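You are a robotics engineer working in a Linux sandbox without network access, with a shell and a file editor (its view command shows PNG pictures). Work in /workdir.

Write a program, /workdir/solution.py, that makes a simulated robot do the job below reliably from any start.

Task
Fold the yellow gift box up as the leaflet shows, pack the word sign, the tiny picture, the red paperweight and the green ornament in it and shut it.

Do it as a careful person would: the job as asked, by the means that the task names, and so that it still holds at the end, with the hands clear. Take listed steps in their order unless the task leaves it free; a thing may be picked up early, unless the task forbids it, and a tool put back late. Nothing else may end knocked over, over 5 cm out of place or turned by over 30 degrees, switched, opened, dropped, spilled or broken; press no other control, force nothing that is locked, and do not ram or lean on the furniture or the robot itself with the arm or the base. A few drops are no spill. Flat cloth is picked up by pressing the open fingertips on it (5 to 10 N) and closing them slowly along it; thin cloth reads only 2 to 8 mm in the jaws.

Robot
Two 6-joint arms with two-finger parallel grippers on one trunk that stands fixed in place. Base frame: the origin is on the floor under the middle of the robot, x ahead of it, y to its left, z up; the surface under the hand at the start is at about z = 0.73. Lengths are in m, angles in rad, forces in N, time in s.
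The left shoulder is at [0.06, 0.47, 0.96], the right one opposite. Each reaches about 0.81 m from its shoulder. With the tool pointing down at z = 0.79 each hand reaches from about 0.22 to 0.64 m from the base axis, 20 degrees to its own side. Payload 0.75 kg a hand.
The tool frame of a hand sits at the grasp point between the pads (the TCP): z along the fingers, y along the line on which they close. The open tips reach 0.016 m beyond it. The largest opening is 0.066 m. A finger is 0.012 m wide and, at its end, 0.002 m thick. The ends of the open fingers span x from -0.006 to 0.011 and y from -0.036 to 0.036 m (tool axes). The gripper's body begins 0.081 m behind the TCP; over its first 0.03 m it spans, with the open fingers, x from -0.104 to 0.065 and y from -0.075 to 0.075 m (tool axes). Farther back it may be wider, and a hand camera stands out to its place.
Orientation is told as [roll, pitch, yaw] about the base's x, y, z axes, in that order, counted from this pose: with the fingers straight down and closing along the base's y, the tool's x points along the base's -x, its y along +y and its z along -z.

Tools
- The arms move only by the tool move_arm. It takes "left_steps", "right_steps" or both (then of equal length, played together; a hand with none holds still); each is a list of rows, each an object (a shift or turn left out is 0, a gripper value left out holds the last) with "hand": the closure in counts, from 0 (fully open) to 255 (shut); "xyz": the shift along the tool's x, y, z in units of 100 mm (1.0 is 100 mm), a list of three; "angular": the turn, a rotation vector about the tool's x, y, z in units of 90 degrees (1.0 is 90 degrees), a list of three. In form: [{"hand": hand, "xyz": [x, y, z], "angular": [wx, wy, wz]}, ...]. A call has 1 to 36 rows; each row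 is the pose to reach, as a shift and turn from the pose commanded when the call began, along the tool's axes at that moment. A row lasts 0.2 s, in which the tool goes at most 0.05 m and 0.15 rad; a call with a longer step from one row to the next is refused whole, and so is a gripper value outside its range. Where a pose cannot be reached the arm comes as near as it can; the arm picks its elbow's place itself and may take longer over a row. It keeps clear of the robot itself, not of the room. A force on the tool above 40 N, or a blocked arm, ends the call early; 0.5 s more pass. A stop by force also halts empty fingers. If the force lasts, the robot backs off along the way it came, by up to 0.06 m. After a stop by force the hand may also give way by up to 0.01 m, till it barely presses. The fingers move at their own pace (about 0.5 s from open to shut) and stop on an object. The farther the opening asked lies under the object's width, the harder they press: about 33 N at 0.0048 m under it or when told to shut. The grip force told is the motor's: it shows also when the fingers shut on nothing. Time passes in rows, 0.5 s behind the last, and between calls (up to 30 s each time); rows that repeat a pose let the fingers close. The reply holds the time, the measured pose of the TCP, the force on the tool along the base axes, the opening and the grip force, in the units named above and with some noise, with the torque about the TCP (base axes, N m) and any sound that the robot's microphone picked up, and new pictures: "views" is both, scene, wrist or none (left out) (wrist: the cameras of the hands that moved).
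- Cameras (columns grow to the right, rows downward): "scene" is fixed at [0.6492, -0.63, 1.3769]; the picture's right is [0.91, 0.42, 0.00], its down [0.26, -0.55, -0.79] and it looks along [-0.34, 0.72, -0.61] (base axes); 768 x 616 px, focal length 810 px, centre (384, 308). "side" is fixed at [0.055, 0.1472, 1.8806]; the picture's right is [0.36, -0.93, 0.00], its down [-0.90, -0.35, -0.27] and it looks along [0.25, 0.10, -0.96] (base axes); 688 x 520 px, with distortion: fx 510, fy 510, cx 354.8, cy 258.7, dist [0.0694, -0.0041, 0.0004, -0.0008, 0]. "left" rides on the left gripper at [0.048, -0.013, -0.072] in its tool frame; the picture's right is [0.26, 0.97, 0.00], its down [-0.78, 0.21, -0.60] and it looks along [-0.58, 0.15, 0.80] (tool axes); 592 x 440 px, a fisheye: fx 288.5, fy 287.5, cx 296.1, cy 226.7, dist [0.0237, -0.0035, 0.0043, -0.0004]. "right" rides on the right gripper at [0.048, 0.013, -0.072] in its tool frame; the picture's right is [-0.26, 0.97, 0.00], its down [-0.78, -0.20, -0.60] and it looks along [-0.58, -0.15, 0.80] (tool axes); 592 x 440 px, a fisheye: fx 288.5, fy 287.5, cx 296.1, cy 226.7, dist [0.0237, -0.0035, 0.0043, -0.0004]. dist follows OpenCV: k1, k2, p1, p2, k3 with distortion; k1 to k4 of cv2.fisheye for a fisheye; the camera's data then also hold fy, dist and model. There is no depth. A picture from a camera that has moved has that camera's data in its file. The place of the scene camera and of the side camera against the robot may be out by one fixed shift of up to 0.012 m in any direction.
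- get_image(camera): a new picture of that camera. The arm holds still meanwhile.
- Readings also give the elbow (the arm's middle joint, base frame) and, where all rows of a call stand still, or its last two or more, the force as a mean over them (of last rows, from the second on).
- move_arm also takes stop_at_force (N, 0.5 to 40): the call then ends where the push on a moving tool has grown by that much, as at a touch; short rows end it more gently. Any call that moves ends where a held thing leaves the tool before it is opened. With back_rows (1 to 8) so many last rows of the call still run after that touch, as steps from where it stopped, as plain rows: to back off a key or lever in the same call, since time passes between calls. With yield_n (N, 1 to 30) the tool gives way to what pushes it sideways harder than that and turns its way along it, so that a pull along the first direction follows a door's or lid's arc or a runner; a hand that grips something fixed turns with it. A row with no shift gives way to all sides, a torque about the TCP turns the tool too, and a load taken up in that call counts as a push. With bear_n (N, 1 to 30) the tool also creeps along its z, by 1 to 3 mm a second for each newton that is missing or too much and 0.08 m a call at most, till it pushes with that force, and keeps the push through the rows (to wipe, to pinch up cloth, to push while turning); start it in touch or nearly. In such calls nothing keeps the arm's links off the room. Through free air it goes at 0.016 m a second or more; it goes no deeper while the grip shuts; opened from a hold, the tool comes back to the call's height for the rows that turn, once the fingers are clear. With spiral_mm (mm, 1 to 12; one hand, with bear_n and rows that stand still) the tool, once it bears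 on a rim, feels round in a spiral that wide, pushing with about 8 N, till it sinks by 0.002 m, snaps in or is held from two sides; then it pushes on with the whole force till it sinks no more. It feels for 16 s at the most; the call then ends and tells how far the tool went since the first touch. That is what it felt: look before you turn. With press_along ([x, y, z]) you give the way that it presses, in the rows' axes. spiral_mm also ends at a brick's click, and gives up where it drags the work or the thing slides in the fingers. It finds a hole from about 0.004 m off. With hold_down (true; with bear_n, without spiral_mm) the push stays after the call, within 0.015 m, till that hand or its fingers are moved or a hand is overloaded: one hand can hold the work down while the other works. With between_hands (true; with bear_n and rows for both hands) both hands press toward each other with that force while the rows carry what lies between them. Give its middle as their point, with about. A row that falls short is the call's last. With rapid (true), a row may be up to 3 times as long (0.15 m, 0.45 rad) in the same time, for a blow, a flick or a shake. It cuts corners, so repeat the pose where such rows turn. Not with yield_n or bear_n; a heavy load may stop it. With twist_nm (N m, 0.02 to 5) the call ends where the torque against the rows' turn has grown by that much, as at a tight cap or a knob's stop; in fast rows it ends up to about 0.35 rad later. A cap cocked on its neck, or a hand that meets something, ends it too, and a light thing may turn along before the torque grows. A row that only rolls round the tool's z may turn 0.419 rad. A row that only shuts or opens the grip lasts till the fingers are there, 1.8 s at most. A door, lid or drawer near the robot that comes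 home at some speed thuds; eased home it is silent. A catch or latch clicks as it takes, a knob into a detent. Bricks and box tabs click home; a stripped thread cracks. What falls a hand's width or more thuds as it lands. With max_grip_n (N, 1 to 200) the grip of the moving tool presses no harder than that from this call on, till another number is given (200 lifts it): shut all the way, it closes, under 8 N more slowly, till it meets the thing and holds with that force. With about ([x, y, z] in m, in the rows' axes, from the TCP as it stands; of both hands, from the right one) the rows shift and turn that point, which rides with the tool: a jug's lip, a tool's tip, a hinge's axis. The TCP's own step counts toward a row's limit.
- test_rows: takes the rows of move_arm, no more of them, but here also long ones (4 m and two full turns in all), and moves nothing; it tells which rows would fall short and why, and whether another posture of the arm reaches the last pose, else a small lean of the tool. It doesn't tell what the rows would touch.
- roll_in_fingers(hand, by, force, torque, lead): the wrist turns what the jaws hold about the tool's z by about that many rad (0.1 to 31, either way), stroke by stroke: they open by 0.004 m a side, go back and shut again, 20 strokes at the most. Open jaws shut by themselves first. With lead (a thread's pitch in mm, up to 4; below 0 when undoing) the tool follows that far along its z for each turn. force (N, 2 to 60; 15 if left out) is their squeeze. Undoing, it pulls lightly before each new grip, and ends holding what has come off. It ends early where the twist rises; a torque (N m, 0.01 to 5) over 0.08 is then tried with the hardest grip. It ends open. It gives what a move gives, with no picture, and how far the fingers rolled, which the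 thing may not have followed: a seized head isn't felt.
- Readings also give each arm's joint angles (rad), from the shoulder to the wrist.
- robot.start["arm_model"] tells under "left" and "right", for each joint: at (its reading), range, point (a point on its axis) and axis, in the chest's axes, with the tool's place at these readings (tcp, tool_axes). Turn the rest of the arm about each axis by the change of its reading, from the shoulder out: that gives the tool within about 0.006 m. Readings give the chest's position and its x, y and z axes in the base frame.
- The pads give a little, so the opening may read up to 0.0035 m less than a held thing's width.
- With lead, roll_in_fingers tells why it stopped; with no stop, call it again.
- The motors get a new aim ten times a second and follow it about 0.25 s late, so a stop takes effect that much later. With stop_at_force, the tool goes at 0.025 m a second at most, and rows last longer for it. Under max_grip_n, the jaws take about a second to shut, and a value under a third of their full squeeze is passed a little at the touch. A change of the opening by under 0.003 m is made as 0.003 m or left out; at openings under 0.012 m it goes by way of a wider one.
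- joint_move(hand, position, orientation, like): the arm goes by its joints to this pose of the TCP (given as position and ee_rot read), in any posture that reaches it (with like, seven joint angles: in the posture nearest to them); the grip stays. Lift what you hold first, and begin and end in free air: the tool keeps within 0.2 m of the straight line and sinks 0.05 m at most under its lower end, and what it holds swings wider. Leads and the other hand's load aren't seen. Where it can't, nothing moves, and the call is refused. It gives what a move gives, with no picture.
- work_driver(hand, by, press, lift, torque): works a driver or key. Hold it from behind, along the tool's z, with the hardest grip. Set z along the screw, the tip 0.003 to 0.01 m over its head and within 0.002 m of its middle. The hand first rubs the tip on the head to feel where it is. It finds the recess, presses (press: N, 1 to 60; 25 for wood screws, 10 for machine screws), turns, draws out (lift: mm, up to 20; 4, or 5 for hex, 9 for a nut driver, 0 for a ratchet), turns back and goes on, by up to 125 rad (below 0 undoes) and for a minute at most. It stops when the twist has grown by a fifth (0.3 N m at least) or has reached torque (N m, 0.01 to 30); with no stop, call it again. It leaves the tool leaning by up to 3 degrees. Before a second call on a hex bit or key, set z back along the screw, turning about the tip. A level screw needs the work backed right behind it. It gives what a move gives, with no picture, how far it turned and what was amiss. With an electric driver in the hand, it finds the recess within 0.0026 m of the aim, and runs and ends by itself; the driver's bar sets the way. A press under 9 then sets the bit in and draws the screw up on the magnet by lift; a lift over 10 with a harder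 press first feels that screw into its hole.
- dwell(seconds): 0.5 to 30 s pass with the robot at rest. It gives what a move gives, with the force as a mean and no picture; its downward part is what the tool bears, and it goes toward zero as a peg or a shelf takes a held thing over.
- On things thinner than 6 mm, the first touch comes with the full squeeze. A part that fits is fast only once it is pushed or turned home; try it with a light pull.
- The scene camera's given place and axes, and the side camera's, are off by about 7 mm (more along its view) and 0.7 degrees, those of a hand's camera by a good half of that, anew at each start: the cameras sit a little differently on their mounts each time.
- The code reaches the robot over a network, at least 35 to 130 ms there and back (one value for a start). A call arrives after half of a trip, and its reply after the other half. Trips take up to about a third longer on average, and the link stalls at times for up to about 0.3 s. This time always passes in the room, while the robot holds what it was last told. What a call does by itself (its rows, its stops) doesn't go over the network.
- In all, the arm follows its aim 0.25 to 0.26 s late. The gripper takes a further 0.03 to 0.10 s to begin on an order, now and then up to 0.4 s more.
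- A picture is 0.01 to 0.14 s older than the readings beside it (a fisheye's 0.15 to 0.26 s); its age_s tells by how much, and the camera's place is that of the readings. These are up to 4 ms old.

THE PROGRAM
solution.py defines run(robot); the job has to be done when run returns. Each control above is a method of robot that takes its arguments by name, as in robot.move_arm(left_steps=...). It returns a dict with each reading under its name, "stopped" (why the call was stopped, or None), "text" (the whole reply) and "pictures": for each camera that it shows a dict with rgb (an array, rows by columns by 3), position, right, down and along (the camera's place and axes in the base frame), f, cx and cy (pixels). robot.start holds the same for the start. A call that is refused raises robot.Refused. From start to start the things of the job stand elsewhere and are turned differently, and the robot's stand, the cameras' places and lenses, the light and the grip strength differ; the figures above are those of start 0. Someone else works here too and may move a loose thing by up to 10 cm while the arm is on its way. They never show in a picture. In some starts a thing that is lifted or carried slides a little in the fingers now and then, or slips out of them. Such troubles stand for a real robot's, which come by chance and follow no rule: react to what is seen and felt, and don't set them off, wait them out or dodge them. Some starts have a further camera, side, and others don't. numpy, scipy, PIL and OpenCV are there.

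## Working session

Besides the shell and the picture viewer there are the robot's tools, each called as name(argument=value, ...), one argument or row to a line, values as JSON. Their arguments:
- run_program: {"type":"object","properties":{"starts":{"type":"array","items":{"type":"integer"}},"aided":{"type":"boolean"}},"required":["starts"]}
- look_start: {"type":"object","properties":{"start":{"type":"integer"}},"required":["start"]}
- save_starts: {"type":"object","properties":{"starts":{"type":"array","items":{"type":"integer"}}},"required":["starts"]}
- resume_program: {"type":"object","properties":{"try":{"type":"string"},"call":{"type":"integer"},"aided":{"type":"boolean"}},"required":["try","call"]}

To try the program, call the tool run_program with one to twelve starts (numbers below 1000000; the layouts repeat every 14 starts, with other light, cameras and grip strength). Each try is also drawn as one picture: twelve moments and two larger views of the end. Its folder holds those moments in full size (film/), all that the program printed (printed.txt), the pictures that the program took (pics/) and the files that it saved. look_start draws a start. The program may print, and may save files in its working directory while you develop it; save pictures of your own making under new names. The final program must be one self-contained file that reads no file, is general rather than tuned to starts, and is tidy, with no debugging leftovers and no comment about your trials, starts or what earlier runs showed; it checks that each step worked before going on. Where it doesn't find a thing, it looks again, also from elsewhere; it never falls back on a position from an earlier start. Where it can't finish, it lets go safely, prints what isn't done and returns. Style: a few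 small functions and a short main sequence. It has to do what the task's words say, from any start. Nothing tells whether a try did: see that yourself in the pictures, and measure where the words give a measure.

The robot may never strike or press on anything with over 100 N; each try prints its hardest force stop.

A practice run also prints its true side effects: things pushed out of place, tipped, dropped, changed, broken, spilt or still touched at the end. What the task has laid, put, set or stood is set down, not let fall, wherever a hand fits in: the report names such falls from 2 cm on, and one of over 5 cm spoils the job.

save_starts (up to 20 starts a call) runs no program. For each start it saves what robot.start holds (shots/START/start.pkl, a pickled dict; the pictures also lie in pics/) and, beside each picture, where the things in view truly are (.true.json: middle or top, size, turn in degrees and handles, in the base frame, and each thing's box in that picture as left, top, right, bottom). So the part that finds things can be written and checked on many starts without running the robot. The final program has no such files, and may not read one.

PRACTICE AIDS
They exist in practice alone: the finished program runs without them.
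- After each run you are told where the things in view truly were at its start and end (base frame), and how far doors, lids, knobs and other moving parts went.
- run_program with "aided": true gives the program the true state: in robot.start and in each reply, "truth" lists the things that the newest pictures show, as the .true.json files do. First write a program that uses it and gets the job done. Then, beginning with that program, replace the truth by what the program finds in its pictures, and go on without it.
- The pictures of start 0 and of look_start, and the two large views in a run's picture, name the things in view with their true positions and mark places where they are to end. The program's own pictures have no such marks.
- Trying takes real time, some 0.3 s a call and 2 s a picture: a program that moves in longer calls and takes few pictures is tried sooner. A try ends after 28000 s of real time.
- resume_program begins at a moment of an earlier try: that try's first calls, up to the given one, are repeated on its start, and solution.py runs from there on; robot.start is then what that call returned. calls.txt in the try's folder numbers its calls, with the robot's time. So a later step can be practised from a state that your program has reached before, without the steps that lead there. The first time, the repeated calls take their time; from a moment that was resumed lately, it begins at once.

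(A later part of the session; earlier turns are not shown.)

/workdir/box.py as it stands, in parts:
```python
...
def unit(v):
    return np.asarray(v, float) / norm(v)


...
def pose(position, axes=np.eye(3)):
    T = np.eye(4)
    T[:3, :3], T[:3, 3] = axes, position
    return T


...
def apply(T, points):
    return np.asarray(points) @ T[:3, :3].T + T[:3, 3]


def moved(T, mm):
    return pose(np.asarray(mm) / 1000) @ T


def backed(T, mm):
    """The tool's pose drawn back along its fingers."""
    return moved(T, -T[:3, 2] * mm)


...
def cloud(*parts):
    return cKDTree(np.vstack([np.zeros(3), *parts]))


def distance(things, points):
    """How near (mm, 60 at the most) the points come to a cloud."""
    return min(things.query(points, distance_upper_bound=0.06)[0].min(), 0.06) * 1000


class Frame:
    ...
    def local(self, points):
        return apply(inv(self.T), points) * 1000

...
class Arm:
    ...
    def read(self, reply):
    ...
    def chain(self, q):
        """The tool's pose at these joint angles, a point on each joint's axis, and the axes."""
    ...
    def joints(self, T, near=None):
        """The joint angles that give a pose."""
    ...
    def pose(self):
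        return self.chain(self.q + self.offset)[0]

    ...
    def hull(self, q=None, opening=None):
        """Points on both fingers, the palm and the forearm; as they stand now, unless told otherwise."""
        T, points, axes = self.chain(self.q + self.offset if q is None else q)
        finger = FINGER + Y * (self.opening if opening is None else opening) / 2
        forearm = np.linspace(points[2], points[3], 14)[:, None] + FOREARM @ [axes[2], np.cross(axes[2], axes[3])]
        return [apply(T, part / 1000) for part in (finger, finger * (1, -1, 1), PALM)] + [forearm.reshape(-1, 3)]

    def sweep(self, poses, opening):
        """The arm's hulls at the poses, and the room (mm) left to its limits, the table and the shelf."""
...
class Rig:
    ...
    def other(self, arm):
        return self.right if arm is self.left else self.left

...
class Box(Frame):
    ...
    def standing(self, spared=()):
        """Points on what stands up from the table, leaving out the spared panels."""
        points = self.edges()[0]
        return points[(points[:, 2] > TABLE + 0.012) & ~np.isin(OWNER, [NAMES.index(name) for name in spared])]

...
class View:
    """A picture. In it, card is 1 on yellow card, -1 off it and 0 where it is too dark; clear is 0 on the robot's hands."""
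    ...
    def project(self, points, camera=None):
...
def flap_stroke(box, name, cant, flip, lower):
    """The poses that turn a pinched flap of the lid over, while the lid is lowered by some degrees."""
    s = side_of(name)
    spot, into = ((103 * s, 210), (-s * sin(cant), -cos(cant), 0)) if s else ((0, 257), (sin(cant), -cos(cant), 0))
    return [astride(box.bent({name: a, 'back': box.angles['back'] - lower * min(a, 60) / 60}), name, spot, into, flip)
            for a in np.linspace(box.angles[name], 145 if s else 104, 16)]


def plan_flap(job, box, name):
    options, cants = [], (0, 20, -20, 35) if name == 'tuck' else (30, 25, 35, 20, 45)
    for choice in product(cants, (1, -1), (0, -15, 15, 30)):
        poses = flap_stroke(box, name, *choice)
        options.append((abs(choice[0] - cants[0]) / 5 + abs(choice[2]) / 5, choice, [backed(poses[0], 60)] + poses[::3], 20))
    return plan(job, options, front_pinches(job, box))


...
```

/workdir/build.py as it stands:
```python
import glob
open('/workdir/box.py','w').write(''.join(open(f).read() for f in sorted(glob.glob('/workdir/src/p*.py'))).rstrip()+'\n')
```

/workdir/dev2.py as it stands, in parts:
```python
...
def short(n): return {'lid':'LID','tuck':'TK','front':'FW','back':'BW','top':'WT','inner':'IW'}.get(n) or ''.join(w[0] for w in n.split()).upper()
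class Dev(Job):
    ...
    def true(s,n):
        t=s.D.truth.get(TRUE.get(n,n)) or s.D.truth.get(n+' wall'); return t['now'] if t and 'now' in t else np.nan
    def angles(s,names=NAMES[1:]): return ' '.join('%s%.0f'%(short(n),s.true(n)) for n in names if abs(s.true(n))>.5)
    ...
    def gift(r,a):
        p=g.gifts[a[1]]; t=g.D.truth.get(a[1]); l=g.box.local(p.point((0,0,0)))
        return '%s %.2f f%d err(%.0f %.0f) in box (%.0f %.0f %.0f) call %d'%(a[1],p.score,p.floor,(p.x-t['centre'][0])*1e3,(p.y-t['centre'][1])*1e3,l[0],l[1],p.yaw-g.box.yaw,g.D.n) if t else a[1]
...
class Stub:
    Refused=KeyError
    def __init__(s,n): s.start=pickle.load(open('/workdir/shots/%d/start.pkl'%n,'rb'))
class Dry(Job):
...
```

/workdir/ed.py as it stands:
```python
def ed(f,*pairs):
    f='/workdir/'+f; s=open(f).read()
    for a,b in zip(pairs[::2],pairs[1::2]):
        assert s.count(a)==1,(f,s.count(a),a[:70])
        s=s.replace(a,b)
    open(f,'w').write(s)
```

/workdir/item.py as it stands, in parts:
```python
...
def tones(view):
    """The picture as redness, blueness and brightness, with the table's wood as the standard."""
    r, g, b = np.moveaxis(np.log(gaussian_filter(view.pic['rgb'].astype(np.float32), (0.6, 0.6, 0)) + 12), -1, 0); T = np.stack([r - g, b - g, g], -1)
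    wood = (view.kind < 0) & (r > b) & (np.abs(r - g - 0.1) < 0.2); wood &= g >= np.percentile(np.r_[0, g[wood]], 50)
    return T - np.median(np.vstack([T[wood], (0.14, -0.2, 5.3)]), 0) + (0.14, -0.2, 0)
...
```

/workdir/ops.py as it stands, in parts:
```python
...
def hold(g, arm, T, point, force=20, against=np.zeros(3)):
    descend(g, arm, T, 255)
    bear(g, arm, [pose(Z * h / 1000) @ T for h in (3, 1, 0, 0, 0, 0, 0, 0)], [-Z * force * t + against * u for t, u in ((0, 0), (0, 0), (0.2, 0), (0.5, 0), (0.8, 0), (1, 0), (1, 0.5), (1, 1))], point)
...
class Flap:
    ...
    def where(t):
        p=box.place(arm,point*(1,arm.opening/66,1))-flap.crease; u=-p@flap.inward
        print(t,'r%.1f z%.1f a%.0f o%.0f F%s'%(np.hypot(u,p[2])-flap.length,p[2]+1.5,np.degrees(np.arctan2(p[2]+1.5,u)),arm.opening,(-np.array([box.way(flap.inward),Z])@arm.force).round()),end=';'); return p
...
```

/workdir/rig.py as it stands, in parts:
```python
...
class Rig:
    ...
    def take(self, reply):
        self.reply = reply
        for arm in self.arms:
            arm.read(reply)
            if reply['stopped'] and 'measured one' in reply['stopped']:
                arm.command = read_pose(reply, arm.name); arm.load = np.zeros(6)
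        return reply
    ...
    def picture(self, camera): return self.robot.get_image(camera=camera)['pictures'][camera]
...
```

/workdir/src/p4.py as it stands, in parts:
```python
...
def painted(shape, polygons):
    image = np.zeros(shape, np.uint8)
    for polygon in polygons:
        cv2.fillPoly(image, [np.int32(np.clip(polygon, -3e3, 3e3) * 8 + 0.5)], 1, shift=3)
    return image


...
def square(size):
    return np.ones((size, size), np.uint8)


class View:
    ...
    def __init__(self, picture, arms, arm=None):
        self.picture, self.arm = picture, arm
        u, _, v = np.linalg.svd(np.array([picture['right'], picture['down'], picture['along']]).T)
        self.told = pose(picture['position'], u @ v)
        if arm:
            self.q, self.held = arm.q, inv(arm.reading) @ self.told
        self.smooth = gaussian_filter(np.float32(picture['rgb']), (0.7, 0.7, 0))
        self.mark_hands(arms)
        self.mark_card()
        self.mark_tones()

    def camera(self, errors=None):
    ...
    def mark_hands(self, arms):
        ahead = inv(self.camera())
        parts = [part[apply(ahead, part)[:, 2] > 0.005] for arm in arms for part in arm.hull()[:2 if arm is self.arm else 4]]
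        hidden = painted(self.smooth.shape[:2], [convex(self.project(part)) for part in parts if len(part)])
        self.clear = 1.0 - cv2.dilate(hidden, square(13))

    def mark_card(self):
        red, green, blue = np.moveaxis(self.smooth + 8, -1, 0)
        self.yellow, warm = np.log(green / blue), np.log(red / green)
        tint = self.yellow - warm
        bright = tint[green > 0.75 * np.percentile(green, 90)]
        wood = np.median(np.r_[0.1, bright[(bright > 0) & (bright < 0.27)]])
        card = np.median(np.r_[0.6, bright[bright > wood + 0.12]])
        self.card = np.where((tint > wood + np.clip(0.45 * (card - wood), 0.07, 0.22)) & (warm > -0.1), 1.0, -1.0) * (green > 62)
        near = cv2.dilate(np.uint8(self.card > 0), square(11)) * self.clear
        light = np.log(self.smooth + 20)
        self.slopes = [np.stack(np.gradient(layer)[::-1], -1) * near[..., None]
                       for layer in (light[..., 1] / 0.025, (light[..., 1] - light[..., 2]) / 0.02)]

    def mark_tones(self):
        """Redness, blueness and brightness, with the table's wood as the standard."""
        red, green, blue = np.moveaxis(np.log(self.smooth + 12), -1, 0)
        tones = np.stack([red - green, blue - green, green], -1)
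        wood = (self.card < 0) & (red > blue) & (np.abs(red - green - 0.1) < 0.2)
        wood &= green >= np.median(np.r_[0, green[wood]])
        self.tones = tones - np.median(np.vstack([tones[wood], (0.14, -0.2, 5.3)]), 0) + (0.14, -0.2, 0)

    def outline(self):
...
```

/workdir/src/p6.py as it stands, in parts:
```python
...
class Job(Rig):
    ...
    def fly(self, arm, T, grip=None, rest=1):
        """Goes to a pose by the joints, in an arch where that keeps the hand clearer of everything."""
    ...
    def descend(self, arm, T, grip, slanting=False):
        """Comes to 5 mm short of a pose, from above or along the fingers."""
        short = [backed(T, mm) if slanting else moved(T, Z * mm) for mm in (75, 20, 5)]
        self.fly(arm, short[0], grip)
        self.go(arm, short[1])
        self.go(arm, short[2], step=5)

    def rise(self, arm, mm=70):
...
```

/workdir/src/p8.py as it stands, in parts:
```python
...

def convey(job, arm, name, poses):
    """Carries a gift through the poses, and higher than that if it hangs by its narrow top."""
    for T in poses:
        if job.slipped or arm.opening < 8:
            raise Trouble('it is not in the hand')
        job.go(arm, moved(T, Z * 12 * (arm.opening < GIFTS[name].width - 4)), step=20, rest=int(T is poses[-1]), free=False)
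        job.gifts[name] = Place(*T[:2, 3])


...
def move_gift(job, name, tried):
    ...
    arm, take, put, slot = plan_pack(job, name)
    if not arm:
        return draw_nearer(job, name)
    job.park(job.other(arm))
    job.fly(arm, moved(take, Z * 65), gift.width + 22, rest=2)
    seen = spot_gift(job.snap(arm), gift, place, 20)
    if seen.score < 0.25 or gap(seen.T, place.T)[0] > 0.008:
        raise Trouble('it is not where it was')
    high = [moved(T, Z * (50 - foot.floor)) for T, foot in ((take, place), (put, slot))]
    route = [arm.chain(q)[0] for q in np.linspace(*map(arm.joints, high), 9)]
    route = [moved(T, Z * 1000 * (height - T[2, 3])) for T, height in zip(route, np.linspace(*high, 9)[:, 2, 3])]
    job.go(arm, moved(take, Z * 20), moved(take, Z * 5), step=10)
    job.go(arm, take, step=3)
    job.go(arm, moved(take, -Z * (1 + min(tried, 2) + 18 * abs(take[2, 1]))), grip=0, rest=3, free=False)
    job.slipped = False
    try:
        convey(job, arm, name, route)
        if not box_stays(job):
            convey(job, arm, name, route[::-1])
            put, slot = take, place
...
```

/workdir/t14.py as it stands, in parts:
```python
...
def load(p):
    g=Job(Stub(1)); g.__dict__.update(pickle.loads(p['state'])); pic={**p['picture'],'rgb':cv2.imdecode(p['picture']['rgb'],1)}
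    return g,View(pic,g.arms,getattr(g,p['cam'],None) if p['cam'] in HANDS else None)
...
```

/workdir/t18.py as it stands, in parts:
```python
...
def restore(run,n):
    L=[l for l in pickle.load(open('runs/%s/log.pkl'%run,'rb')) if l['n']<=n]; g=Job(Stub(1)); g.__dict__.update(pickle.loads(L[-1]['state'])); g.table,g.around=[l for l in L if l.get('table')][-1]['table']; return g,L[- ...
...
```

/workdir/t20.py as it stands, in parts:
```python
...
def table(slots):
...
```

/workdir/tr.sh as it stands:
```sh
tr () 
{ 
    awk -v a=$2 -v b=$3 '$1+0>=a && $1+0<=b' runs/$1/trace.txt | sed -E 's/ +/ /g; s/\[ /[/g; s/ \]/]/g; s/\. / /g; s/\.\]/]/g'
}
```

View /workdir/pics/m.png

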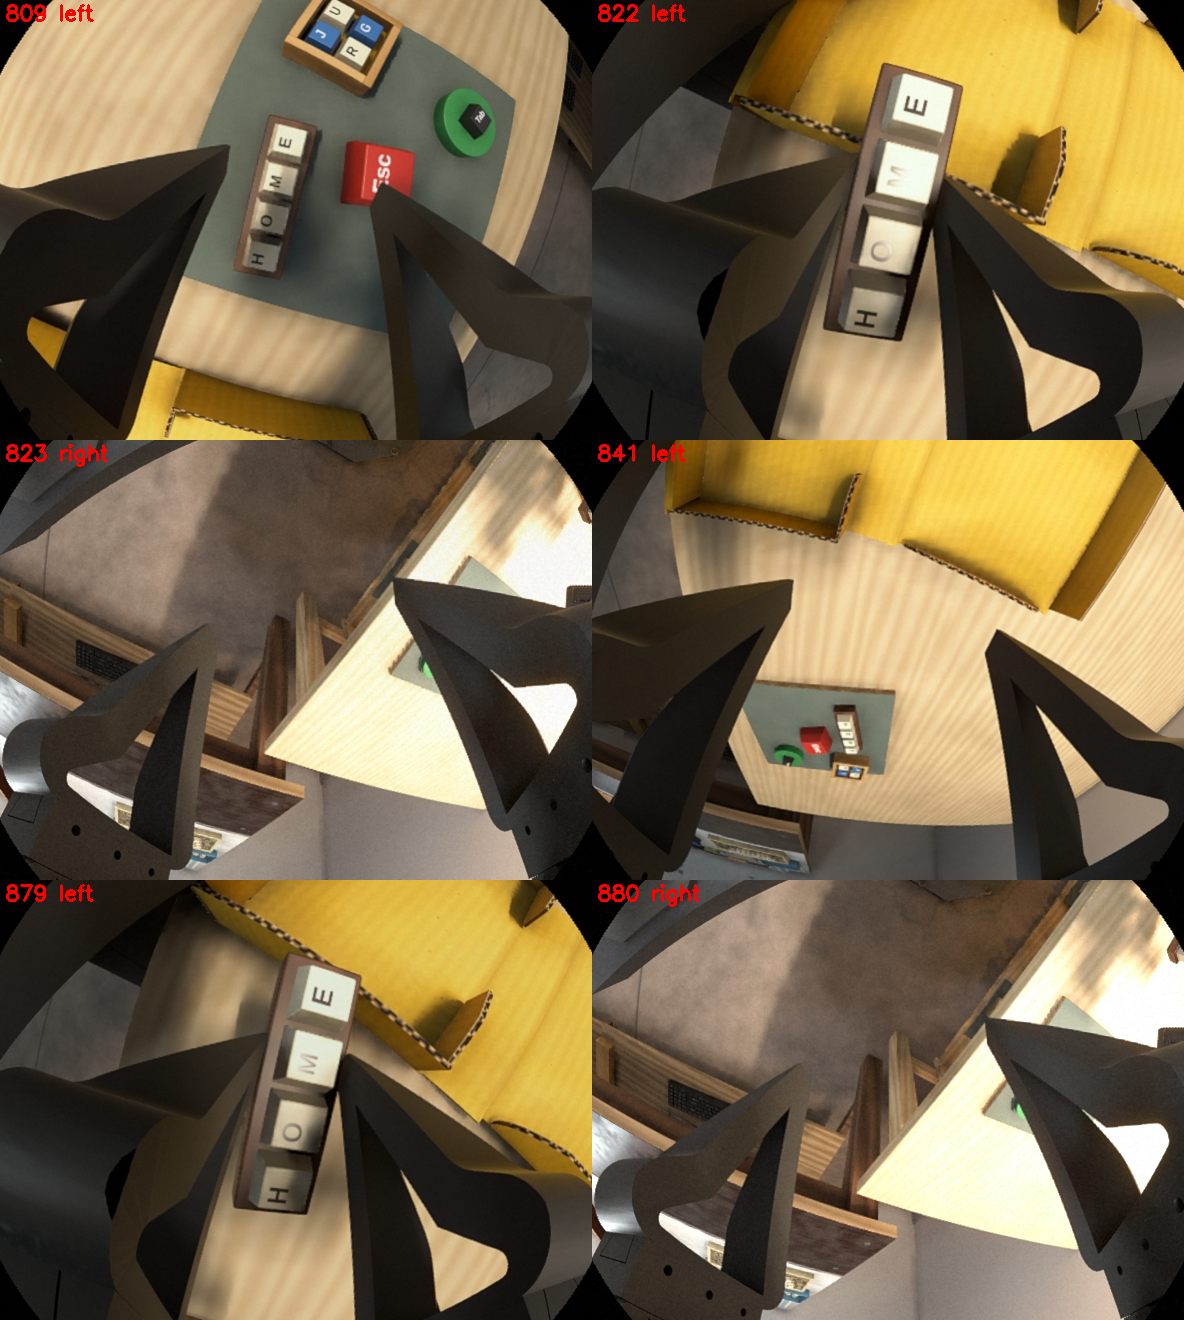

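```bash
cd /workdir && cat > f1.py <<'EOF'
from ed import ed
ed('src/p4.py',
"""        self.smooth = gaussian_filter(np.float32(picture['rgb']), (0.7, 0.7, 0))
        self.mark_hands(arms)
        self.mark_card()
        self.mark_tones()
""","""        smooth = gaussian_filter(np.float32(picture['rgb']), (0.7, 0.7, 0))
        self.mark_hands(arms)
        self.mark_card(smooth)
        self.mark_tones(smooth)
""",
"""painted(self.smooth.shape[:2], [convex""","""painted(self.picture['rgb'].shape[:2], [convex""",
"""self.clear = 1.0 - cv2.dilate(hidden, square(13))""","""self.clear = np.float32(1 - cv2.dilate(hidden, square(13)))""",
"""    def mark_card(self):
        red, green, blue = np.moveaxis(self.smooth + 8, -1, 0)""","""    def mark_card(self, smooth):
        red, green, blue = np.moveaxis(smooth + 8, -1, 0)""",
"""        self.card = np.where((tint > wood + np.clip(0.45 * (card - wood), 0.07, 0.22)) & (warm > -0.1), 1.0, -1.0) * (green > 62)
""","""        self.card = np.float32(np.where((tint > wood + np.clip(0.45 * (card - wood), 0.07, 0.22)) & (warm > -0.1), 1, -1) * (green > 62))
""",
"""np.log(self.smooth + 20)""","""np.log(smooth + 20)""",
"""    def mark_tones(self):""","""    def mark_tones(self, smooth):""",
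"""np.log(self.smooth + 12)""","""np.log(smooth + 12)""",
"""        self.tones = tones - np.median(np.vstack([tones[wood], (0.14, -0.2, 5.3)]), 0) + (0.14, -0.2, 0)
""","""        self.tones = np.float32(tones - np.median(np.vstack([tones[wood], (0.14, -0.2, 5.3)]), 0) + (0.14, -0.2, 0))
""")
ed('src/p8.py',
'''def convey(job, arm, name, poses):''',
'''def carrying(job, arm, gift, take, put):
    """The poses that carry a gift low, and over the wall with its lowest corner just clear of that."""
    along, poses = take[:3, :3].T @ unit(np.cross(take[:3, 1], Z)), []
    for q in np.linspace(arm.joints(moved(take, Z * 45)), arm.joints(moved(put, Z * 55)), 9):
        T = arm.chain(q)[0]
        x, y, z = job.box.local(apply(T, TIP / 1000))
        dip = 3 + abs(T[2, :3] @ along) * gift.length / 2 + abs(T[2, 1]) * gift.width / 2
        poses.append(moved(T, Z * (np.interp(np.hypot(x, y), (170, 220), (56, 46)) + dip - z)))
    return poses


def convey(job, arm, name, poses):''',
"""    high = [moved(T, Z * (50 - foot.floor)) for T, foot in ((take, place), (put, slot))]
    route = [arm.chain(q)[0] for q in np.linspace(*map(arm.joints, high), 9)]
    route = [moved(T, Z * 1000 * (height - T[2, 3])) for T, height in zip(route, np.linspace(*high, 9)[:, 2, 3])]
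""","""    route = carrying(job, arm, gift, take, put)
""")
EOF
python3 f1.py; grep -n "smooth" *.py | grep -v "^box\|^f1\|^solution" | cut -c1-120 | head; . ./tr.sh; python3 lg.py 094 41 | cut -c1-260 | head -20
```

```text
--- start 41
survey 0.366 0.203 -74.0 (0.362 0.204 -74.0 tilt 0) 2130
survey@30
prise_side RS@30 w27l [LS -0/1 RS 14/16 c91]
prise_side LS@82 swivel@82 [ c89] w19r [LS 11/13 RS 20/20 c89]
fold_side RS@167 w25r held(RS159) [RS 95/95 RFE -41/-42 RBE -43/-42 c90]
fold_side LS@196 carry@196 [RS 95/88 c81] w25l >> call 220 stopped in row 5 (left hand): the force on the tool passed its limit at 40 N (the readings are fro !!a hand was stopped by force [('fold_side', 1302), ('bear', 340),  [LS 13/14 LFE 0/1 LBE -0/0 RS 95/8
fold_side LS@233 w25l >> call 242 stopped in row 4 (left hand): the force on the tool passed its limit at 46 N (the readings are fro !!a hand was stopped by force [('fold_side', 1302), ('bear', 340),  [LS 13/14 LFE 1/1 LBE -1/0 RS 95/88 c85]
fold_side LS@255 w25l >> call 264 stopped in row 4 (left hand): the force on the tool passed its limit at 45 N (the readings are fro !!a hand was stopped by force [('fold_side', 1302), ('bear', 340),  [LS 12/14 LFE 2/1 LBE 1/0 RS 95/88 c85]
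fold_side LS@277 w25l >> call 286 stopped in row 4 (left hand): the force on the tool passed its limit at 44 N (the readings are fro !!a hand was stopped by force [('fold_side', 1302), ('bear', 340),  [LS 12/14 LFE 2/1 LBE -0/0 RS 95/88 c85]
fold_side LS@299 w25l >> call 308 stopped in row 4 (left hand): the force on the tool passed its limit at 44 N (the readings are fro !!a hand was stopped by force [('fold_side', 1302), ('bear', 340),  [LS 12/14 LFE 2/1 LBE 1/0 RS 95/88 c85]
fold_side LS@321 w25l >> call 330 stopped in row 4 (left hand): the force on the tool passed its limit at 49 N (the readings are fro !!a hand was stopped by force [('fold_side', 1302), ('bear', 340),  [LS 12/14 LFE 1/1 LBE -0/0 RS 95/88 c85]
fold_side LS@343 w25l >> call 352 stopped in row 4 (left hand): the force on the tool passed its limit at 49 N (the readings are fro !!a hand was stopped by force [('fold_side', 1302), ('bear', 340),  [LS 12/14 LFE 1/1 LBE 1/0 RS 95/88 c85] FAILED Trouble('the
```

```bash
cd /workdir && python3 lg.py 094 28 | tail -8 | cut -c1-300; echo; python3 lg.py 094 39 | tail -12 | cut -c1-420; cat t27.py; cat t9.py | head -60
```

```text
turn_flap RW@578 w13l [BW 45/44 LID -1/-1 c72] [BW 44/42 LID -2/0 RW 83/82 c81]
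turn_flap tuck@615 carry@615 [ c81] w14l [BW 44/42 LID -2/-0 c73] !!the left hand has no free way [('turn_flap', 1480), ('clamp', 947 [BW 42/42 LID 1/-0 TK -3/-3 c78]
turn_flap tuck@664 w7le [BW 41/42 LID 1/-0 c71] !!the left hand has no free way [('turn_flap', 1480), ('clamp', 947 [BW 42/42 LID 0/-0 TK -3/-3 c78]
turn_flap tuck@692 w5le [BW 43/42 LID -1/-0 c74] !!the left hand has no free way [('turn_flap', 1480), ('clamp', 947 [BW 42/42 LID -1/-0 TK -2/-3 c78]
turn_flap tuck@720 w10l [BW 40/42 LID 2/-0 c72] !!the left hand has no free way [('turn_flap', 1480), ('clamp', 947 [BW 41/42 LID 1/-0 TK -2/-3 c78]
turn_flap tuck@748 w10l [BW 42/41 LID -0/-1 c74] !!the left hand has no free way [('turn_flap', 1480), ('clamp', 947 [BW 41/41 LID 0/-1 TK -3/-3 c77]
turn_flap tuck@776 carry@776 [ c78] w10l [BW 40/41 LID 2/-1 c67] !!the left hand has no free way [('turn_flap', 1480), ('clamp', 947 [BW 40/41 LID 0/-1 TK -3/-3 c77]
turn_flap tuck@825 w5le [BW 40/41 LID 0/-1 c71] !!the left hand has no free way [('turn_flap', 1480), ('clamp', 947 [BW 40/41 LID 1/-1 TK -3/-3 c76] FAILED Trouble('the crease of the tuck is not folded') [('drive', 98), ('main', 4), ('fold_lid', 1823), ('insist', 1798)]

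mash_wing LW@567 w21l [BW 27/25 LID 9/9 c77] [BW 8/5 LID 1/4 LW 96/94 c85]
mash_wing RW@601 w20l [BW 9/6 LID 1/4 c81] [BW 7/5 LID 1/4 RW 104/103 c82] carry@635 [ c74] wnon find_gift word sign 0.51 f9 err(6 9) in box (262 47 173) call 664 find_gift tiny picture 0.57 f9 err(8 8) in box (363 21 160) call 670 find_gift red paperweight 0.64 f9 err(7 7) in box (238 -50 94) call 676 find_gift green ornament 0.65 f9 err(7 6) in box (331 -71 53) call 678 find_gift word sign 0.52 f9 err(7 7) in box (
move_gift word sign@680 [BW 9/6 LID 1/4 c79] wnon find_gift word sign 0.55 f3 err(4 6) in box (-20 -21 181) call 710 find_gift tiny picture 0.57 f9 err(9 8) in box (365 22 161) call 712
move_gift tiny picture@712 [BW 8/6 LID 2/4 c79] wnon find_gift tiny picture 0.57 f3 err(5 7) in box (-30 25 178) call 742 find_gift red paperweight 0.64 f9 err(8 7) in box (239 -48 93) call 744
move_gift red paperweight@744 [BW 8/6 LID 1/4 c78] wnon find_gift red paperweight 0.47 f3 err(5 7) in box (43 -18 89) call 774 find_gift green ornament 0.63 f9 err(8 6) in box (332 -70 53) call 776
move_gift green ornament@776 [BW 9/6 LID 0/4 c78] wnon find_gift green ornament 0.57 f3 err(5 6) in box (35 36 44) call 806 find_gift word sign 0.47 f3 err(4 7) in box (-21 -21 179) call 808 find_gift tiny picture 0.55 f3 err(5 6) in box (-29 24 177) call 810 find_gift red paperweight 0.49 f3 err(4 7) in box (43 -18 91) call 812 find_gift green ornament 0.59 f3 err(5 6) in box (36 36 39) call 814
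shut_lid lid@817 swing_lid@817 w24l [BW 8/6 LID 3/4 c82] tuck_in@851 !!the box is not where it was [('tuck_in', 1741)] !!the box is not where it was [('shut_lid', 1776), ('w', 72), ('tuc [BW 79/45 LID 7/40 TK 88/59 v5 c57]
shut_lid lid@874 swing_lid@874 carry@874 [BW 79/41 LID 7/35 TK 88/59 c62] w27l [BW 41/42 LID 38/52 TK 88/59 c69] tuck_in@921 !!the left hand has no free way [('tuck_in', 1747), ('descend', 915 !!the left hand has no free way [('shut_lid', 1776), ('w', 72), ('t [BW 44/46 LID 55/42 TK 32/59 c65]
shut_lid lid@939 swing_lid@939 carry@939 [LID 55/41 TK 32/59 c63] w27l [BW 50/46 LID 37/40 TK 32/59 v3 c69] tuck_in@988 held(FW89 BW85 LID82 TK85) held(FW89 BW85 LID82 TK85) [BW 86/85 LID 79/82 TK 88/85 c73]
shut_lid lid@1032 swing_lid@1032 w2le [BW 47/44 LID 57/48 TK 88/60 v5 c58] tuck_in@1064 !! hands within 9 mm at call 1064 !! hands within 10 mm at call 1067 held(FW89 BW85 LID83 TK89) held(FW89 BW85 LID82 TK89) [BW 87/85 LID 80/82 TK 91/89 c74]
shut_lid lid@1109 swing_lid@1109 !!there is no place where both hands reach the box [('swing_lid', 1 !!there is no place where both hands reach the box [('shut_lid', 17 [BW 87/85 LID 79/82 TK 92/89 c72]
shut_lid lid@1115 swing_lid@1115 !!there is no place where both hands reach the box [('swing_lid', 1 !!there is no place where both hands reach the box [('shut_lid', 17 [BW 86/85 LID 80/82 TK 91/89 c75] FAILED Trouble('the lid does not stay shut') [('drive', 98), ('main', 4), ('shut', 1833)]
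from dev2 import *
def pics(run):
    for p in pickle.load(open('runs/%s/pics.pkl'%run,'rb')):
        if p['cam'] in HANDS: yield p
def view(p):
    g=Job(Stub(1)); g.__dict__.update(pickle.loads(p['state'])); arm=getattr(g,p['cam'])
    return g,View({**p['picture'],'rgb':cv2.imdecode(p['picture']['rgb'],1)},g.arms,arm)
if __name__=='__main__':
  for run,n in (('090_start3',866),('090_start4',883),('090_start6',835),('090_start10',994)):
    for p in pics(run):
        if p['n']==n:
            g,v=view(p); b=track(g.box,[v],['lid']); print(run,'%.2f'%certainty(b,[v]),len(v.support(b)),g.box.local(b.point((0,0,0))).round(1),round(b.yaw-g.box.yaw,1),round(b.angles['lid']))
from dev2 import *
from multiprocessing import Pool
import io,contextlib
TG={}
def f(n):
    g=Dry(n); t=time.time(); o=io.StringIO(); keep=dict(B.__dict__)
    import json,glob
    for fn in sorted(glob.glob('shots/%d/pics/*.true.json'%n)):
        J=json.load(open(fn)); J=J if isinstance(J,list) else J.get('things',J)
        for x in J:
            if x['name'] in GIFTS: TG[x['name']]=Place(x['centre'][0]+.004,x['centre'][1]+.004,x['yaw'],BOARD,1)
    def find(job,name,near): job.gifts.setdefault(name,TG[name]); job.gifts[name].score=1; job.look(job.right,near.point((0,0,20)),.15,20,0,0)
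    B.find_gift=find; B.spot_gift=lambda v,gift,p,r:p; B.track=lambda b,*a:b; B.certainty=lambda *a:1
    pp=B.plan_pack
    def plan_pack(job,name):
        r=pp(job,name); job.held=GIFTS[name].width; r[0] or print(name,'NONE',end=';'); r[0] and print(name.split()[1][:4],r[0].name[0],r[1][:3,2].round(1),(job.box.T[:3,:3].T@r[2][:3,:3])[:,1:].T.round(1).ravel(),end=';'); return r
    B.plan_pack=plan_pack
    g.say=lambda *a:print(*a,end=';'); 
    traced(g,'settle',lambda r,a:'%.3f %.3f %.0f %s'%(g.box.x,g.box.y,g.box.yaw,(tell(r,g.box).replace('array','').replace(' ','')[:int(os.environ.get('W',3))] if r.hold else ''))); traced(g,'carry',lambda r,a:''); traced(g,'plan_swivel',lambda r,a:'%.0f %s piv %s to %.3f %.3f %.0f push %s'%(r.worth,r.arm.name,g.box.local(apply(r.hold.pose,r.hold.finger/1000))[:2].round(),r.choice[0][-1].x,r.choice[0][-1].y,r.choice[0][-1].yaw,g.box.local(r.choice[1][0][:3,3]).round()))
    B.PACKED=lambda:setattr(g,'box',Box(*STATIONS['pack'],{'front':89,'top':80,'inner':99,'left side':88,'right side':88,'left front ear':90,'right front ear':90,'left back ear':97,'right back ear':97,'back':6,'lid':4,'tuck':62,'left wing':98,'right wing':98}))
    with contextlib.redirect_stdout(o):
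        try: exec(sys.argv[1],B.__dict__,dict(g=g))
        except Exception as e: print('FAILED',repr(e),[(f.name,f.lineno) for f in traceback.extract_tb(e.__traceback__)])
    B.__dict__.update(keep)
    return '%d: %s calls %d near %.0f t %.0f'%(n,o.getvalue().replace('  settle',''),g.calls,g.near,time.time()-t)
if __name__=='__main__':
    for r in Pool(2).map(f,eval(sys.argv[2])): print(r)
```

```bash
cd /workdir && python3 build.py && cat > t32.py <<'EOF'
from t18 import *
L=pickle.load(open('runs/094_start28/log.pkl','rb'))
print([(l['n'],l['tag']) for l in L if 600<l['n']<700])
for n in (660,688):
    g,l=restore('094_start28',n); print(l['n'],l['tag'],g.box.x,g.box.y,g.box.yaw,{k:round(v) for k,v in g.box.angles.items() if k in('back','lid','tuck','left wing')},g.hold and g.hold.arm.name, g.left.pose[:3,3].round(3), g.left.opening)
EOF
python3 t32.py; . ./tr.sh; tr 094_start28 636 662 | cut -c1-160; tr 094_start41 214 221 | cut -c1-160
```

```text
[(615, 'seen'), (615, 'turn_flap tuck'), (615, 'carry '), (636, 'seen'), (652, 'seen'), (664, 'seen'), (664, 'turn_flap tuck'), (680, 'seen'), (692, 'seen'), (692, 'turn_flap tuck')]
652 seen 0.3298974968589439 0.11557208376770492 -17.365174551031817 {'back': 44, 'lid': -2, 'tuck': 0, 'left wing': 83} right [0.252 0.226 0.889] 66.10000000000001
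680 seen 0.3302972111044744 0.11631805499270637 -17.602153284397595 {'back': 41, 'lid': 1, 'tuck': -3, 'left wing': 83} right [0.251 0.227 0.89 ] 66.10000000000001
636 r r29 [90.9 -370.3 234.9] [111.5 -433.2 234.5] F [4 5 -1] o 66.1 g 0.0 miss [-0.5 1.5 0.7]
637 r r19 [2.8 -65.8 117.8] F [-2 -20 -1] o 0.0 g 25.8 miss [2.7 0.4 -0.2]
638 r r7 [0.6 -66.2 63.7] F [1 4 3] o 0.0 g 25.8 miss [0.6 -0 0.7]
639 r r5 [-0.8 -67.6 44.4] F [0 3 2] o 0.0 g 26.2 miss [-0.7 -1.4 -3.6]
640 r r9 [-0.5 -65.9 41.9] F [2 10 15] o 0.0 g 26.1 miss [-0.5 0.1 -1.1]
641 r r1 [-0.5 -65.4 41.9] F [2 12 6] o 0.0 g 26.4 miss [-0.1 0.5 0]
642 r r5 [-0.4 -63.1 77.1] F [2 18 -3] o 0.0 g 26.0 miss [0.1 2.6 5.2]
643 r r4 [-0.9 -43.4 98] [-0.9 -89.9 97.6] F [0 5 -5] o 46.5 g 0.0 miss [-0.9 0.3 -0.1]
644 r r7 [-0.2 -45.2 41.6] [-0.2 -91.7 41.8] F [0 5 3] o 46.5 g 0.0 miss [-0.2 -1.3 -1.2]
645 r r4 [-0.1 -44.8 27.1] [-0.1 -91.3 27.4] F [-2 -16 3] o 46.5 g 0.1 miss [-0.1 -0.9 -0.6]
646 r r3 [-0 -45.3 21.5] [0 -91.8 21.7] F [-1 -2 2] o 46.5 g 0.1 miss [-0 -1.4 -1.3]
647 r r6 [-0.1 -63.4 22.1] [-0.1 -71.8 22.1] F [-2 -18 2] o 8.4 g 33.3 miss [-0.1 -0.5 -0.8]
648 r r4 [0.4 -63.6 21] [0.4 -72 21] F [-0 -0 14] o 8.4 g 32.9 miss [0.4 -0.6 -1.9]
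649 l r18 [-16.9 114 157.3] [-47.5 55.4 157] F [-6 3 0] o 66.1 g 0.1 miss [1.4 0.8 0.6]
651 l r17 [-95.7 113.5 145] [-103.9 47.9 144.8] F [5 -5 -0] o 66.1 g 0.1 miss [2 1 0.1]
653 l r5 [-96.9 115.2 144.6] [-105.5 49.6 144.4] F [2 -2 -1] o 66.1 g 0.0 miss [-1.2 0.9 -0.4]
654 l r8 [-128.6 119.1 206.2] [-137.1 53.5 206] F [1 0 -6] o 66.1 g 0.2 miss [-0.4 0.7 -0.7]
655 l r12 [-93.3 196 232.6] [-73.6 132.9 232.9] F [-8 1 -3] o 66.1 g 0.1 miss [0.2 -2.5 -1.2]
656 r r5 [-0.4 -51.3 16.6] [-0.6 -81.8 16.9] F [2 13 -1] o 30.5 g 0.1 miss [-0 0.7 -4.1]
657 r r8 [-0.5 -50.8 90.7] [-0.6 -81.3 90.7] F [0 0 -6] o 30.5 g 0.0 miss [-0.1 0.9 -0.2]
658 r r18 [88.8 -389.2 234.1] [98 -418.3 233.9] F [5 7 2] o 30.5 g 0.0 miss [-2.1 1.7 0]
659 l r18 [-20.3 133.2 157.6] [-48.4 73.4 157.5] F [-5 2 0] o 66.1 g 0.0 miss [-0.1 0.1 1]
661 l r17 [-94.9 197.8 233.7] [-75.3 134.6 234.3] F [7 -2 -0] o 66.1 g 0.0 miss [-1.5 -0.7 0]
662 r r32 [-6.2 -21.5 144.7] [58.1 -6.2 144.7] F [-1 -8 2] o 66.1 g 0.1 miss [2 -1 -0.1]
214 r r5 [34.8 4 11.5] F [7 -10 4] o 0.0 g 25.6 miss [-0.3 -0.6 -0.3]
215 r r9 [34.7 4.5 5.5] F [9 -7 27] o 0.0 g 26.4 miss [-0.4 0 -1.3]
216 l r24 [-171.3 27.9 63.1] [-142.5 27.9 84.6] F [1 1 3] o 35.9 g 0.1 miss [4.6 -1.9 -0]
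217 l r7 [-139.5 31 19.3] [-110.7 31 40.8] F [-4 -1 4] o 35.9 g 0.0 miss [4.1 1.1 0.7]
218 l r4 [-129.4 30.3 8.5] [-100.6 30.3 30] F [-4 -2 4] o 35.9 g 0.0 miss [5.4 0.3 2]
219 l r4 [-129.2 31.1 3.9] [-100.2 31.2 25.2] F [-6 -2 10] o 36.0 g 0.3 miss [2.8 1.1 1.4]
220 l r18 [-129.1 30.9 4] [-100 31.4 24.7] F [-3 0 6] o 35.7 g 0.1 miss [-62.1 1.1 -20.6]
221 l r5 [-129.5 31 3.7] [-94.5 31.1 29.1] F [-8 -5 15] o 43.2 g 0.0 miss [2.4 -0.1 2]
```

```bash
cd /workdir && cat > t32.py <<'EOF'
from t18 import *
for n,m in ((652,636),(680,664),(708,692),(736,720),(764,748)):
    g0,_=restore('094_start28',m); g,l=restore('094_start28',n)
    f=plan_flap(g0,g0.box,'tuck'); arm=g.left
    poses=flap_stroke(g.box,'tuck',*f.choice); T=backed(poses[0],75)
    things = cloud(g.box.standing(), *g.around, *g.other(arm).hull())
    h,r=arm.sweep([T],66); h0,r0=arm.sweep([arm.pose],66)
    print(n,'%.0f'%f.worth,f.choice,'end: room %.1f dist %.1f'%(r,distance(things,h) if h is not None else -1),'start %.1f %.1f'%(r0,distance(things,h0)),np.round(arm.joints(T),2),np.round(arm.q,2))
    start,end=arm.q+arm.offset,arm.joints(T)
    shares = np.linspace(0, 1, int(max(np.abs(end - start).max() / 0.09, gap(arm.pose, T)[0] / 0.035)) + 2)[1:]
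    for height in (0,40,80,130):
        route = [moved(arm.chain(start + (end - start) * t)[0], Z * height * min(1, 4 * t, 4 - 4 * t)) for t in shares]
        hulls, room = arm.sweep(route, arm.opening)
        if hulls is None: print('   ',height,None); continue
        print('   ',height,'%.0f'%room,'box',[int(distance(cloud(g.box.standing()),x)) for x in hulls],'arnd %.0f other %.0f'%(distance(cloud(*g.around),hulls),distance(cloud(*g.right.hull()),hulls)))
EOF
python3 t32.py
```

```text
652 14 (-20, -1, 0) end: room 61.7 dist 2.4 start 44.3 43.2 [-0.01  0.6   1.43  0.6   1.78 -0.56] [ 1.09 -0.18  2.48 -0.57  0.49  1.1 ]
    0 50 box [31, 21, 17, 19, 24, 19, 17, 9, 2, 2, 3, 9, 13, 19, 24, 31, 38, 47, 60] arnd 2 other 60
    40 56 box [37, 35, 40, 48, 54, 47, 41, 36, 32, 30, 29, 30, 32, 36, 36, 38, 43, 50, 60] arnd 2 other 60
    80 59 box [43, 51, 60, 60, 60, 60, 60, 60, 60, 60, 60, 60, 60, 60, 60, 56, 52, 53, 60] arnd 2 other 60
    130 56 box [52, 60, 60, 60, 60, 60, 60, 60, 60, 60, 60, 60, 60, 60, 60, 60, 60, 59, 60] arnd 2 other 60
680 7 (0, -1, 0) end: room 107.6 dist 1.7 start 43.0 47.8 [-0.15  0.38  1.83  0.77  1.47 -0.76] [ 1.1  -0.19  2.49 -0.58  0.49  1.11]
    0 47 box [34, 22, 12, 8, 11, 13, 5, 1, 1, 1, 5, 9, 13, 18, 22, 25, 28, 31, 33, 40, 51, 60] arnd 2 other 58
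    40 50 box [40, 33, 33, 37, 44, 45, 37, 31, 27, 24, 22, 21, 22, 24, 27, 31, 34, 36, 40, 47, 55, 60] arnd 1 other 60
    80 56 box [45, 46, 54, 60, 60, 60, 60, 60, 60, 60, 60, 60, 60, 60, 60, 60, 60, 55, 52, 53, 57, 60] arnd 2 other 60
    130 59 box [52, 60, 60, 60, 60, 60, 60, 60, 60, 60, 60, 60, 60, 60, 60, 60, 60, 60, 60, 60, 60, 60] arnd 2 other 60
708 5 (0, -1, 0) end: room 108.4 dist 2.3 start 42.3 43.9 [-0.15  0.36  1.84  0.77  1.47 -0.76] [ 1.1  -0.19  2.49 -0.58  0.49  1.11]
    0 46 box [31, 19, 10, 8, 11, 11, 2, 1, 1, 1, 6, 9, 13, 20, 23, 26, 29, 30, 32, 40, 52, 60] arnd 2 other 59
    40 49 box [36, 30, 31, 36, 44, 42, 35, 29, 25, 23, 22, 22, 23, 25, 28, 32, 35, 37, 41, 47, 56, 60] arnd 2 other 60
    80 55 box [41, 44, 53, 60, 60, 60, 60, 60, 60, 60, 60, 60, 60, 60, 60, 60, 60, 56, 53, 53, 58, 60] arnd 2 other 60
    130 58 box [48, 60, 60, 60, 60, 60, 60, 60, 60, 60, 60, 60, 60, 60, 60, 60, 60, 60, 60, 60, 60, 60] arnd 2 other 60
736 10 (-20, -1, 0) end: room 57.8 dist 2.1 start 39.4 49.0 [-0.02  0.64  1.4   0.61  1.8  -0.58] [ 1.11 -0.19  2.49 -0.58  0.49  1.11]
    0 48 box [37, 27, 19, 18, 22, 24, 20, 17, 9, 3, 1, 2, 7, 12, 17, 23, 30, 38, 47, 60] arnd 2 other 60
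    40 50 box [43, 39, 42, 48, 56, 54, 48, 42, 37, 33, 31, 30, 30, 32, 35, 34, 36, 42, 50, 60] arnd 2 other 60
    80 57 box [49, 54, 60, 60, 60, 60, 60, 60, 60, 60, 60, 60, 60, 60, 60, 60, 53, 50, 52, 60] arnd 2 other 60
    130 51 box [56, 60, 60, 60, 60, 60, 60, 60, 60, 60, 60, 60, 60, 60, 60, 60, 60, 60, 57, 60] arnd 2 other 60
764 10 (-20, -1, 0) end: room 59.7 dist 2.6 start 40.4 46.9 [-0.03  0.62  1.44  0.62  1.79 -0.6 ] [ 1.1  -0.19  2.49 -0.57  0.5   1.1 ]
    0 48 box [35, 25, 19, 19, 23, 22, 19, 15, 7, 2, 1, 3, 9, 13, 19, 25, 31, 38, 47, 60] arnd 3 other 60
    40 51 box [41, 38, 41, 48, 56, 52, 46, 40, 35, 32, 30, 29, 29, 31, 35, 34, 36, 42, 50, 60] arnd 3 other 60
    80 57 box [47, 53, 60, 60, 60, 60, 60, 60, 60, 60, 60, 60, 60, 60, 60, 60, 53, 50, 52, 60] arnd 3 other 60
    130 53 box [55, 60, 60, 60, 60, 60, 60, 60, 60, 60, 60, 60, 60, 60, 60, 60, 60, 60, 57, 60] arnd 3 other 60
```

```bash
cd /workdir && cat > f2.py <<'EOF'
from ed import ed
ed('src/p6.py',
'''        short = [backed(T, mm) if slanting else moved(T, Z * mm) for mm in (75, 20, 5)]
        self.fly(arm, short[0], grip)
        self.go(arm, short[1])
        self.go(arm, short[2], step=5)
''','''        *starts, near, nearest = [backed(T, mm) if slanting else moved(T, Z * mm) for mm in (75, 55, 42, 20, 5)]
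        hulls = [arm.sweep([start], grip)[0] for start in starts]
        rooms = [-1 if hull is None else min(15, distance(cloud(*self.around), hull)) for hull in hulls]
        self.fly(arm, starts[np.argmax(rooms)], grip)
        self.go(arm, near)
        self.go(arm, nearest, step=5)
''')
EOF
python3 f2.py; python3 build.py; cat > t32.py <<'EOF'
from t18 import *
for n,m in ((652,636),(680,664),(708,692),(736,720),(764,748)):
    g0,_=restore('094_start28',m); g,l=restore('094_start28',n)
    f=plan_flap(g0,g0.box,'tuck'); arm=g.left
    poses=flap_stroke(g.box,'tuck',*f.choice)
    def go(arm,*P,**k):
        h=arm.sweep(P,66)[0]; print('  go',len(P),g.box.local(P[-1][:3,3]).round(),'box %.0f around %.0f'%(distance(cloud(g.box.standing()),h),distance(cloud(*g.around),h)),end=';')
    g.go=go
    try: g.descend(arm,poses[0],66,True)
    except Trouble as t: print(t)
    print()
print([ (p[:,:2].mean(0).round(3),np.ptp(p[:,:2],axis=0).round(3)) for p in g.table.tall[::28]])
import json,glob
J=json.load(open(sorted(glob.glob('shots/0/pics/*scene*.true.json'))[0])); J=J if isinstance(J,list) else J.get('things',J)
for x in J: print(x['name'],x.get('centre'),x.get('size'),x.get('yaw'))
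EOF
python3 t32.py | cut -c1-260 | head -30; python3 - <<'EOF'
import re
s=open('/workdir/runs/094_start39/trace.txt').read().split('\n')
for l in s:
    if l.strip() and 838<=int(l.split()[0])<=852: print(re.sub(' +',' ',l)[:170])
EOF
```

```text
  go 20 [ 24. 257. 173.] box 22 around 8;  go 1 [ 12. 233. 151.] box 32 around 17;  go 1 [  7. 222. 141.] box 32 around 25;
the left hand has no free way

the left hand has no free way

  go 20 [ 20. 252. 160.] box 13 around 7;  go 1 [ 12. 236. 146.] box 32 around 15;  go 1 [  7. 226. 137.] box 32 around 22;
the left hand has no free way

[(array([0.384, 0.614]), array([0.31, 0.25]))]
yellow gift box [0.325, 0.118, 0.731] [0.171, 0.141, 0.003] -18.0
word sign [0.516, -0.037, 0.75] [0.084, 0.026, 0.022] -32.0
yellow gift box inside None [0.144, 0.104] -18.0
tiny picture [0.594, -0.103, 0.748] [0.052, 0.052, 0.019] -46.0
red paperweight [0.451, -0.113, 0.751] [0.036, 0.036, 0.024] -24.0
green ornament [0.526, -0.171, 0.75] [0.046, 0.046, 0.022] -58.0
yellow gift box back wall [0.353, 0.204, 0.731] None None
yellow gift box right side [0.425, 0.085, 0.731] None None
yellow gift box inner wall [0.284, -0.012, 0.731] None None
yellow gift box front wall [0.297, 0.032, 0.731] None None
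yellow gift box left side [0.225, 0.15, 0.731] None None
yellow gift box right front ear [0.397, -0.002, 0.731] None None
yellow gift box wall top [0.29, 0.01, 0.731] None None
yellow gift box right back ear [0.452, 0.171, 0.731] None None
yellow gift box left back ear [0.253, 0.235, 0.731] None None
yellow gift box left front ear [0.197, 0.063, 0.731] None NoneTraceback (most recent call last):
  File "<stdin>", line 4, in <module>
ValueError: invalid literal for int() with base 10: 'survey'
```

```bash
cd /workdir && cat > t33.py <<'EOF'
from t18 import *
g0,_=restore('094_start28',664); g,l=restore('094_start28',680)
f=plan_flap(g0,g0.box,'tuck'); arm=g.left
poses=flap_stroke(g.box,'tuck',*f.choice)
A=np.vstack(g.around); tree=cloud(*g.around)
for mm in (75,55,42,20,0):
    h=arm.sweep([backed(poses[0],mm)],66)[0][0]; d,k=tree.query(h); i=d.argmin(); print(mm,round(d[i]*1000),h[i].round(3),tree.data[k[i]].round(3),i,len(h))
im=np.zeros(g.table.grid.shape[:2],np.uint8)
print(np.round(g.table.tall[0][:,:2][::12],2).tolist())
import json,glob
for fn in sorted(glob.glob('shots/0/pics/*.true.json')):
  J=json.load(open(fn)); J=J if isinstance(J,list) else J.get('things',J)
  for x in J:
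    if 'yellow' not in x['name'] and x['name'] not in GIFTS: print(x['name'],x.get('centre'),x.get('size'),x.get('yaw'))
a=cv2.imread('start0/pics/000_scene.png'); b=cv2.imread('start0/pics/000_side.png'); b=cv2.resize(b,(815,616))
cv2.imwrite('pics/m.png',cv2.resize(np.hstack([a,b]),None,fx=.8,fy=.8))
EOF
python3 t33.py | cut -c1-700
```

```text
75 2 [0.476 0.496 1.055] [0.475 0.495 1.054] 377 816
55 2 [0.495 0.504 0.983] [0.495 0.505 0.982] 522 816
42 2 [0.496 0.505 0.984] [0.495 0.505 0.982] 521 816
20 1 [0.496 0.505 1.017] [0.495 0.505 1.018] 466 816
0 2 [0.476 0.495 1.005] [0.475 0.495 1.006] 476 816
[[0.47, 0.5], [0.42, 0.55], [0.38, 0.6], [0.33, 0.66], [0.28, 0.72]]
```

View /workdir/pics/m.png

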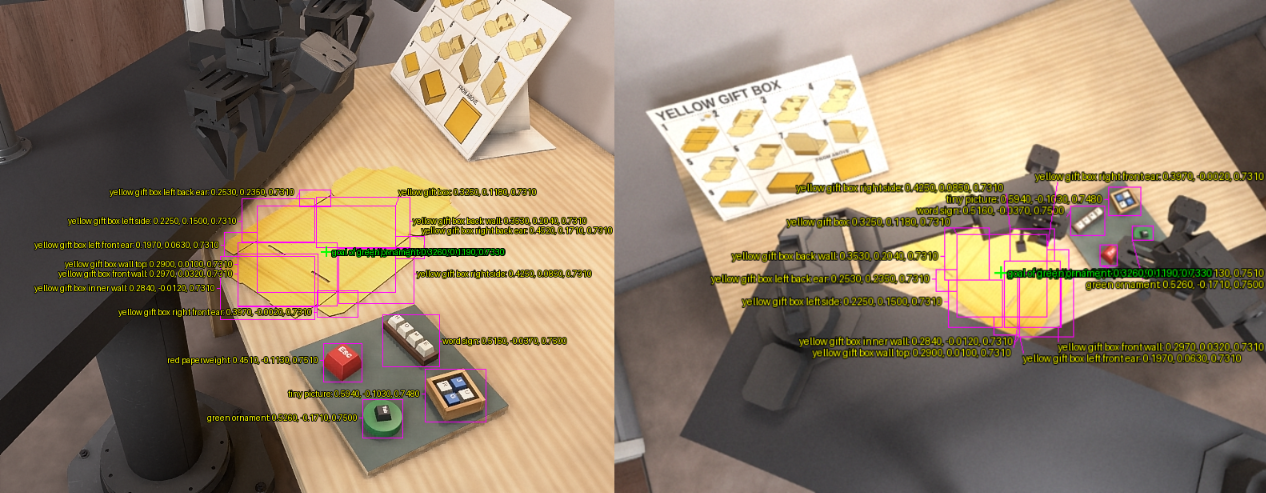

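```bash
cd /workdir && cat > t34.py <<'EOF'
from t18 import *
import glob
ims=[]
for s in (28,29,30,33,34,35,36,37,39,41):
    g,l=restore('094_start%d'%s,40)
    st=pickle.load(open('shots/%d/start.pkl'%(s%14),'rb')); v=View(st['pictures']['scene'],g.arms); im=np.ascontiguousarray(st['pictures']['scene']['rgb'][...,::-1])
    if g.table.tall:
        P=g.table.tall[0]
        for z,sh,c in ((0,0,(255,0,0)),(.25,0,(0,0,255)),(.25,.3,(0,160,0))):
            for p in v.project(P+(X*sh+Z)*z): cv2.circle(im,tuple(int(a) for a in np.clip(p,-999,999)),2,c,-1)
    cv2.putText(im,'%d %s'%(s,np.round(v.told[:3,3],2)),(5,600),0,1,(0,0,255),2); ims.append(cv2.resize(im,(460,369)))
ims+= [ims[0]*0]*2
cv2.imwrite('pics/m.png',np.vstack([np.hstack(ims[i:i+4]) for i in (0,4,8)]))
EOF
python3 t34.py
```

```text
(no output)
```

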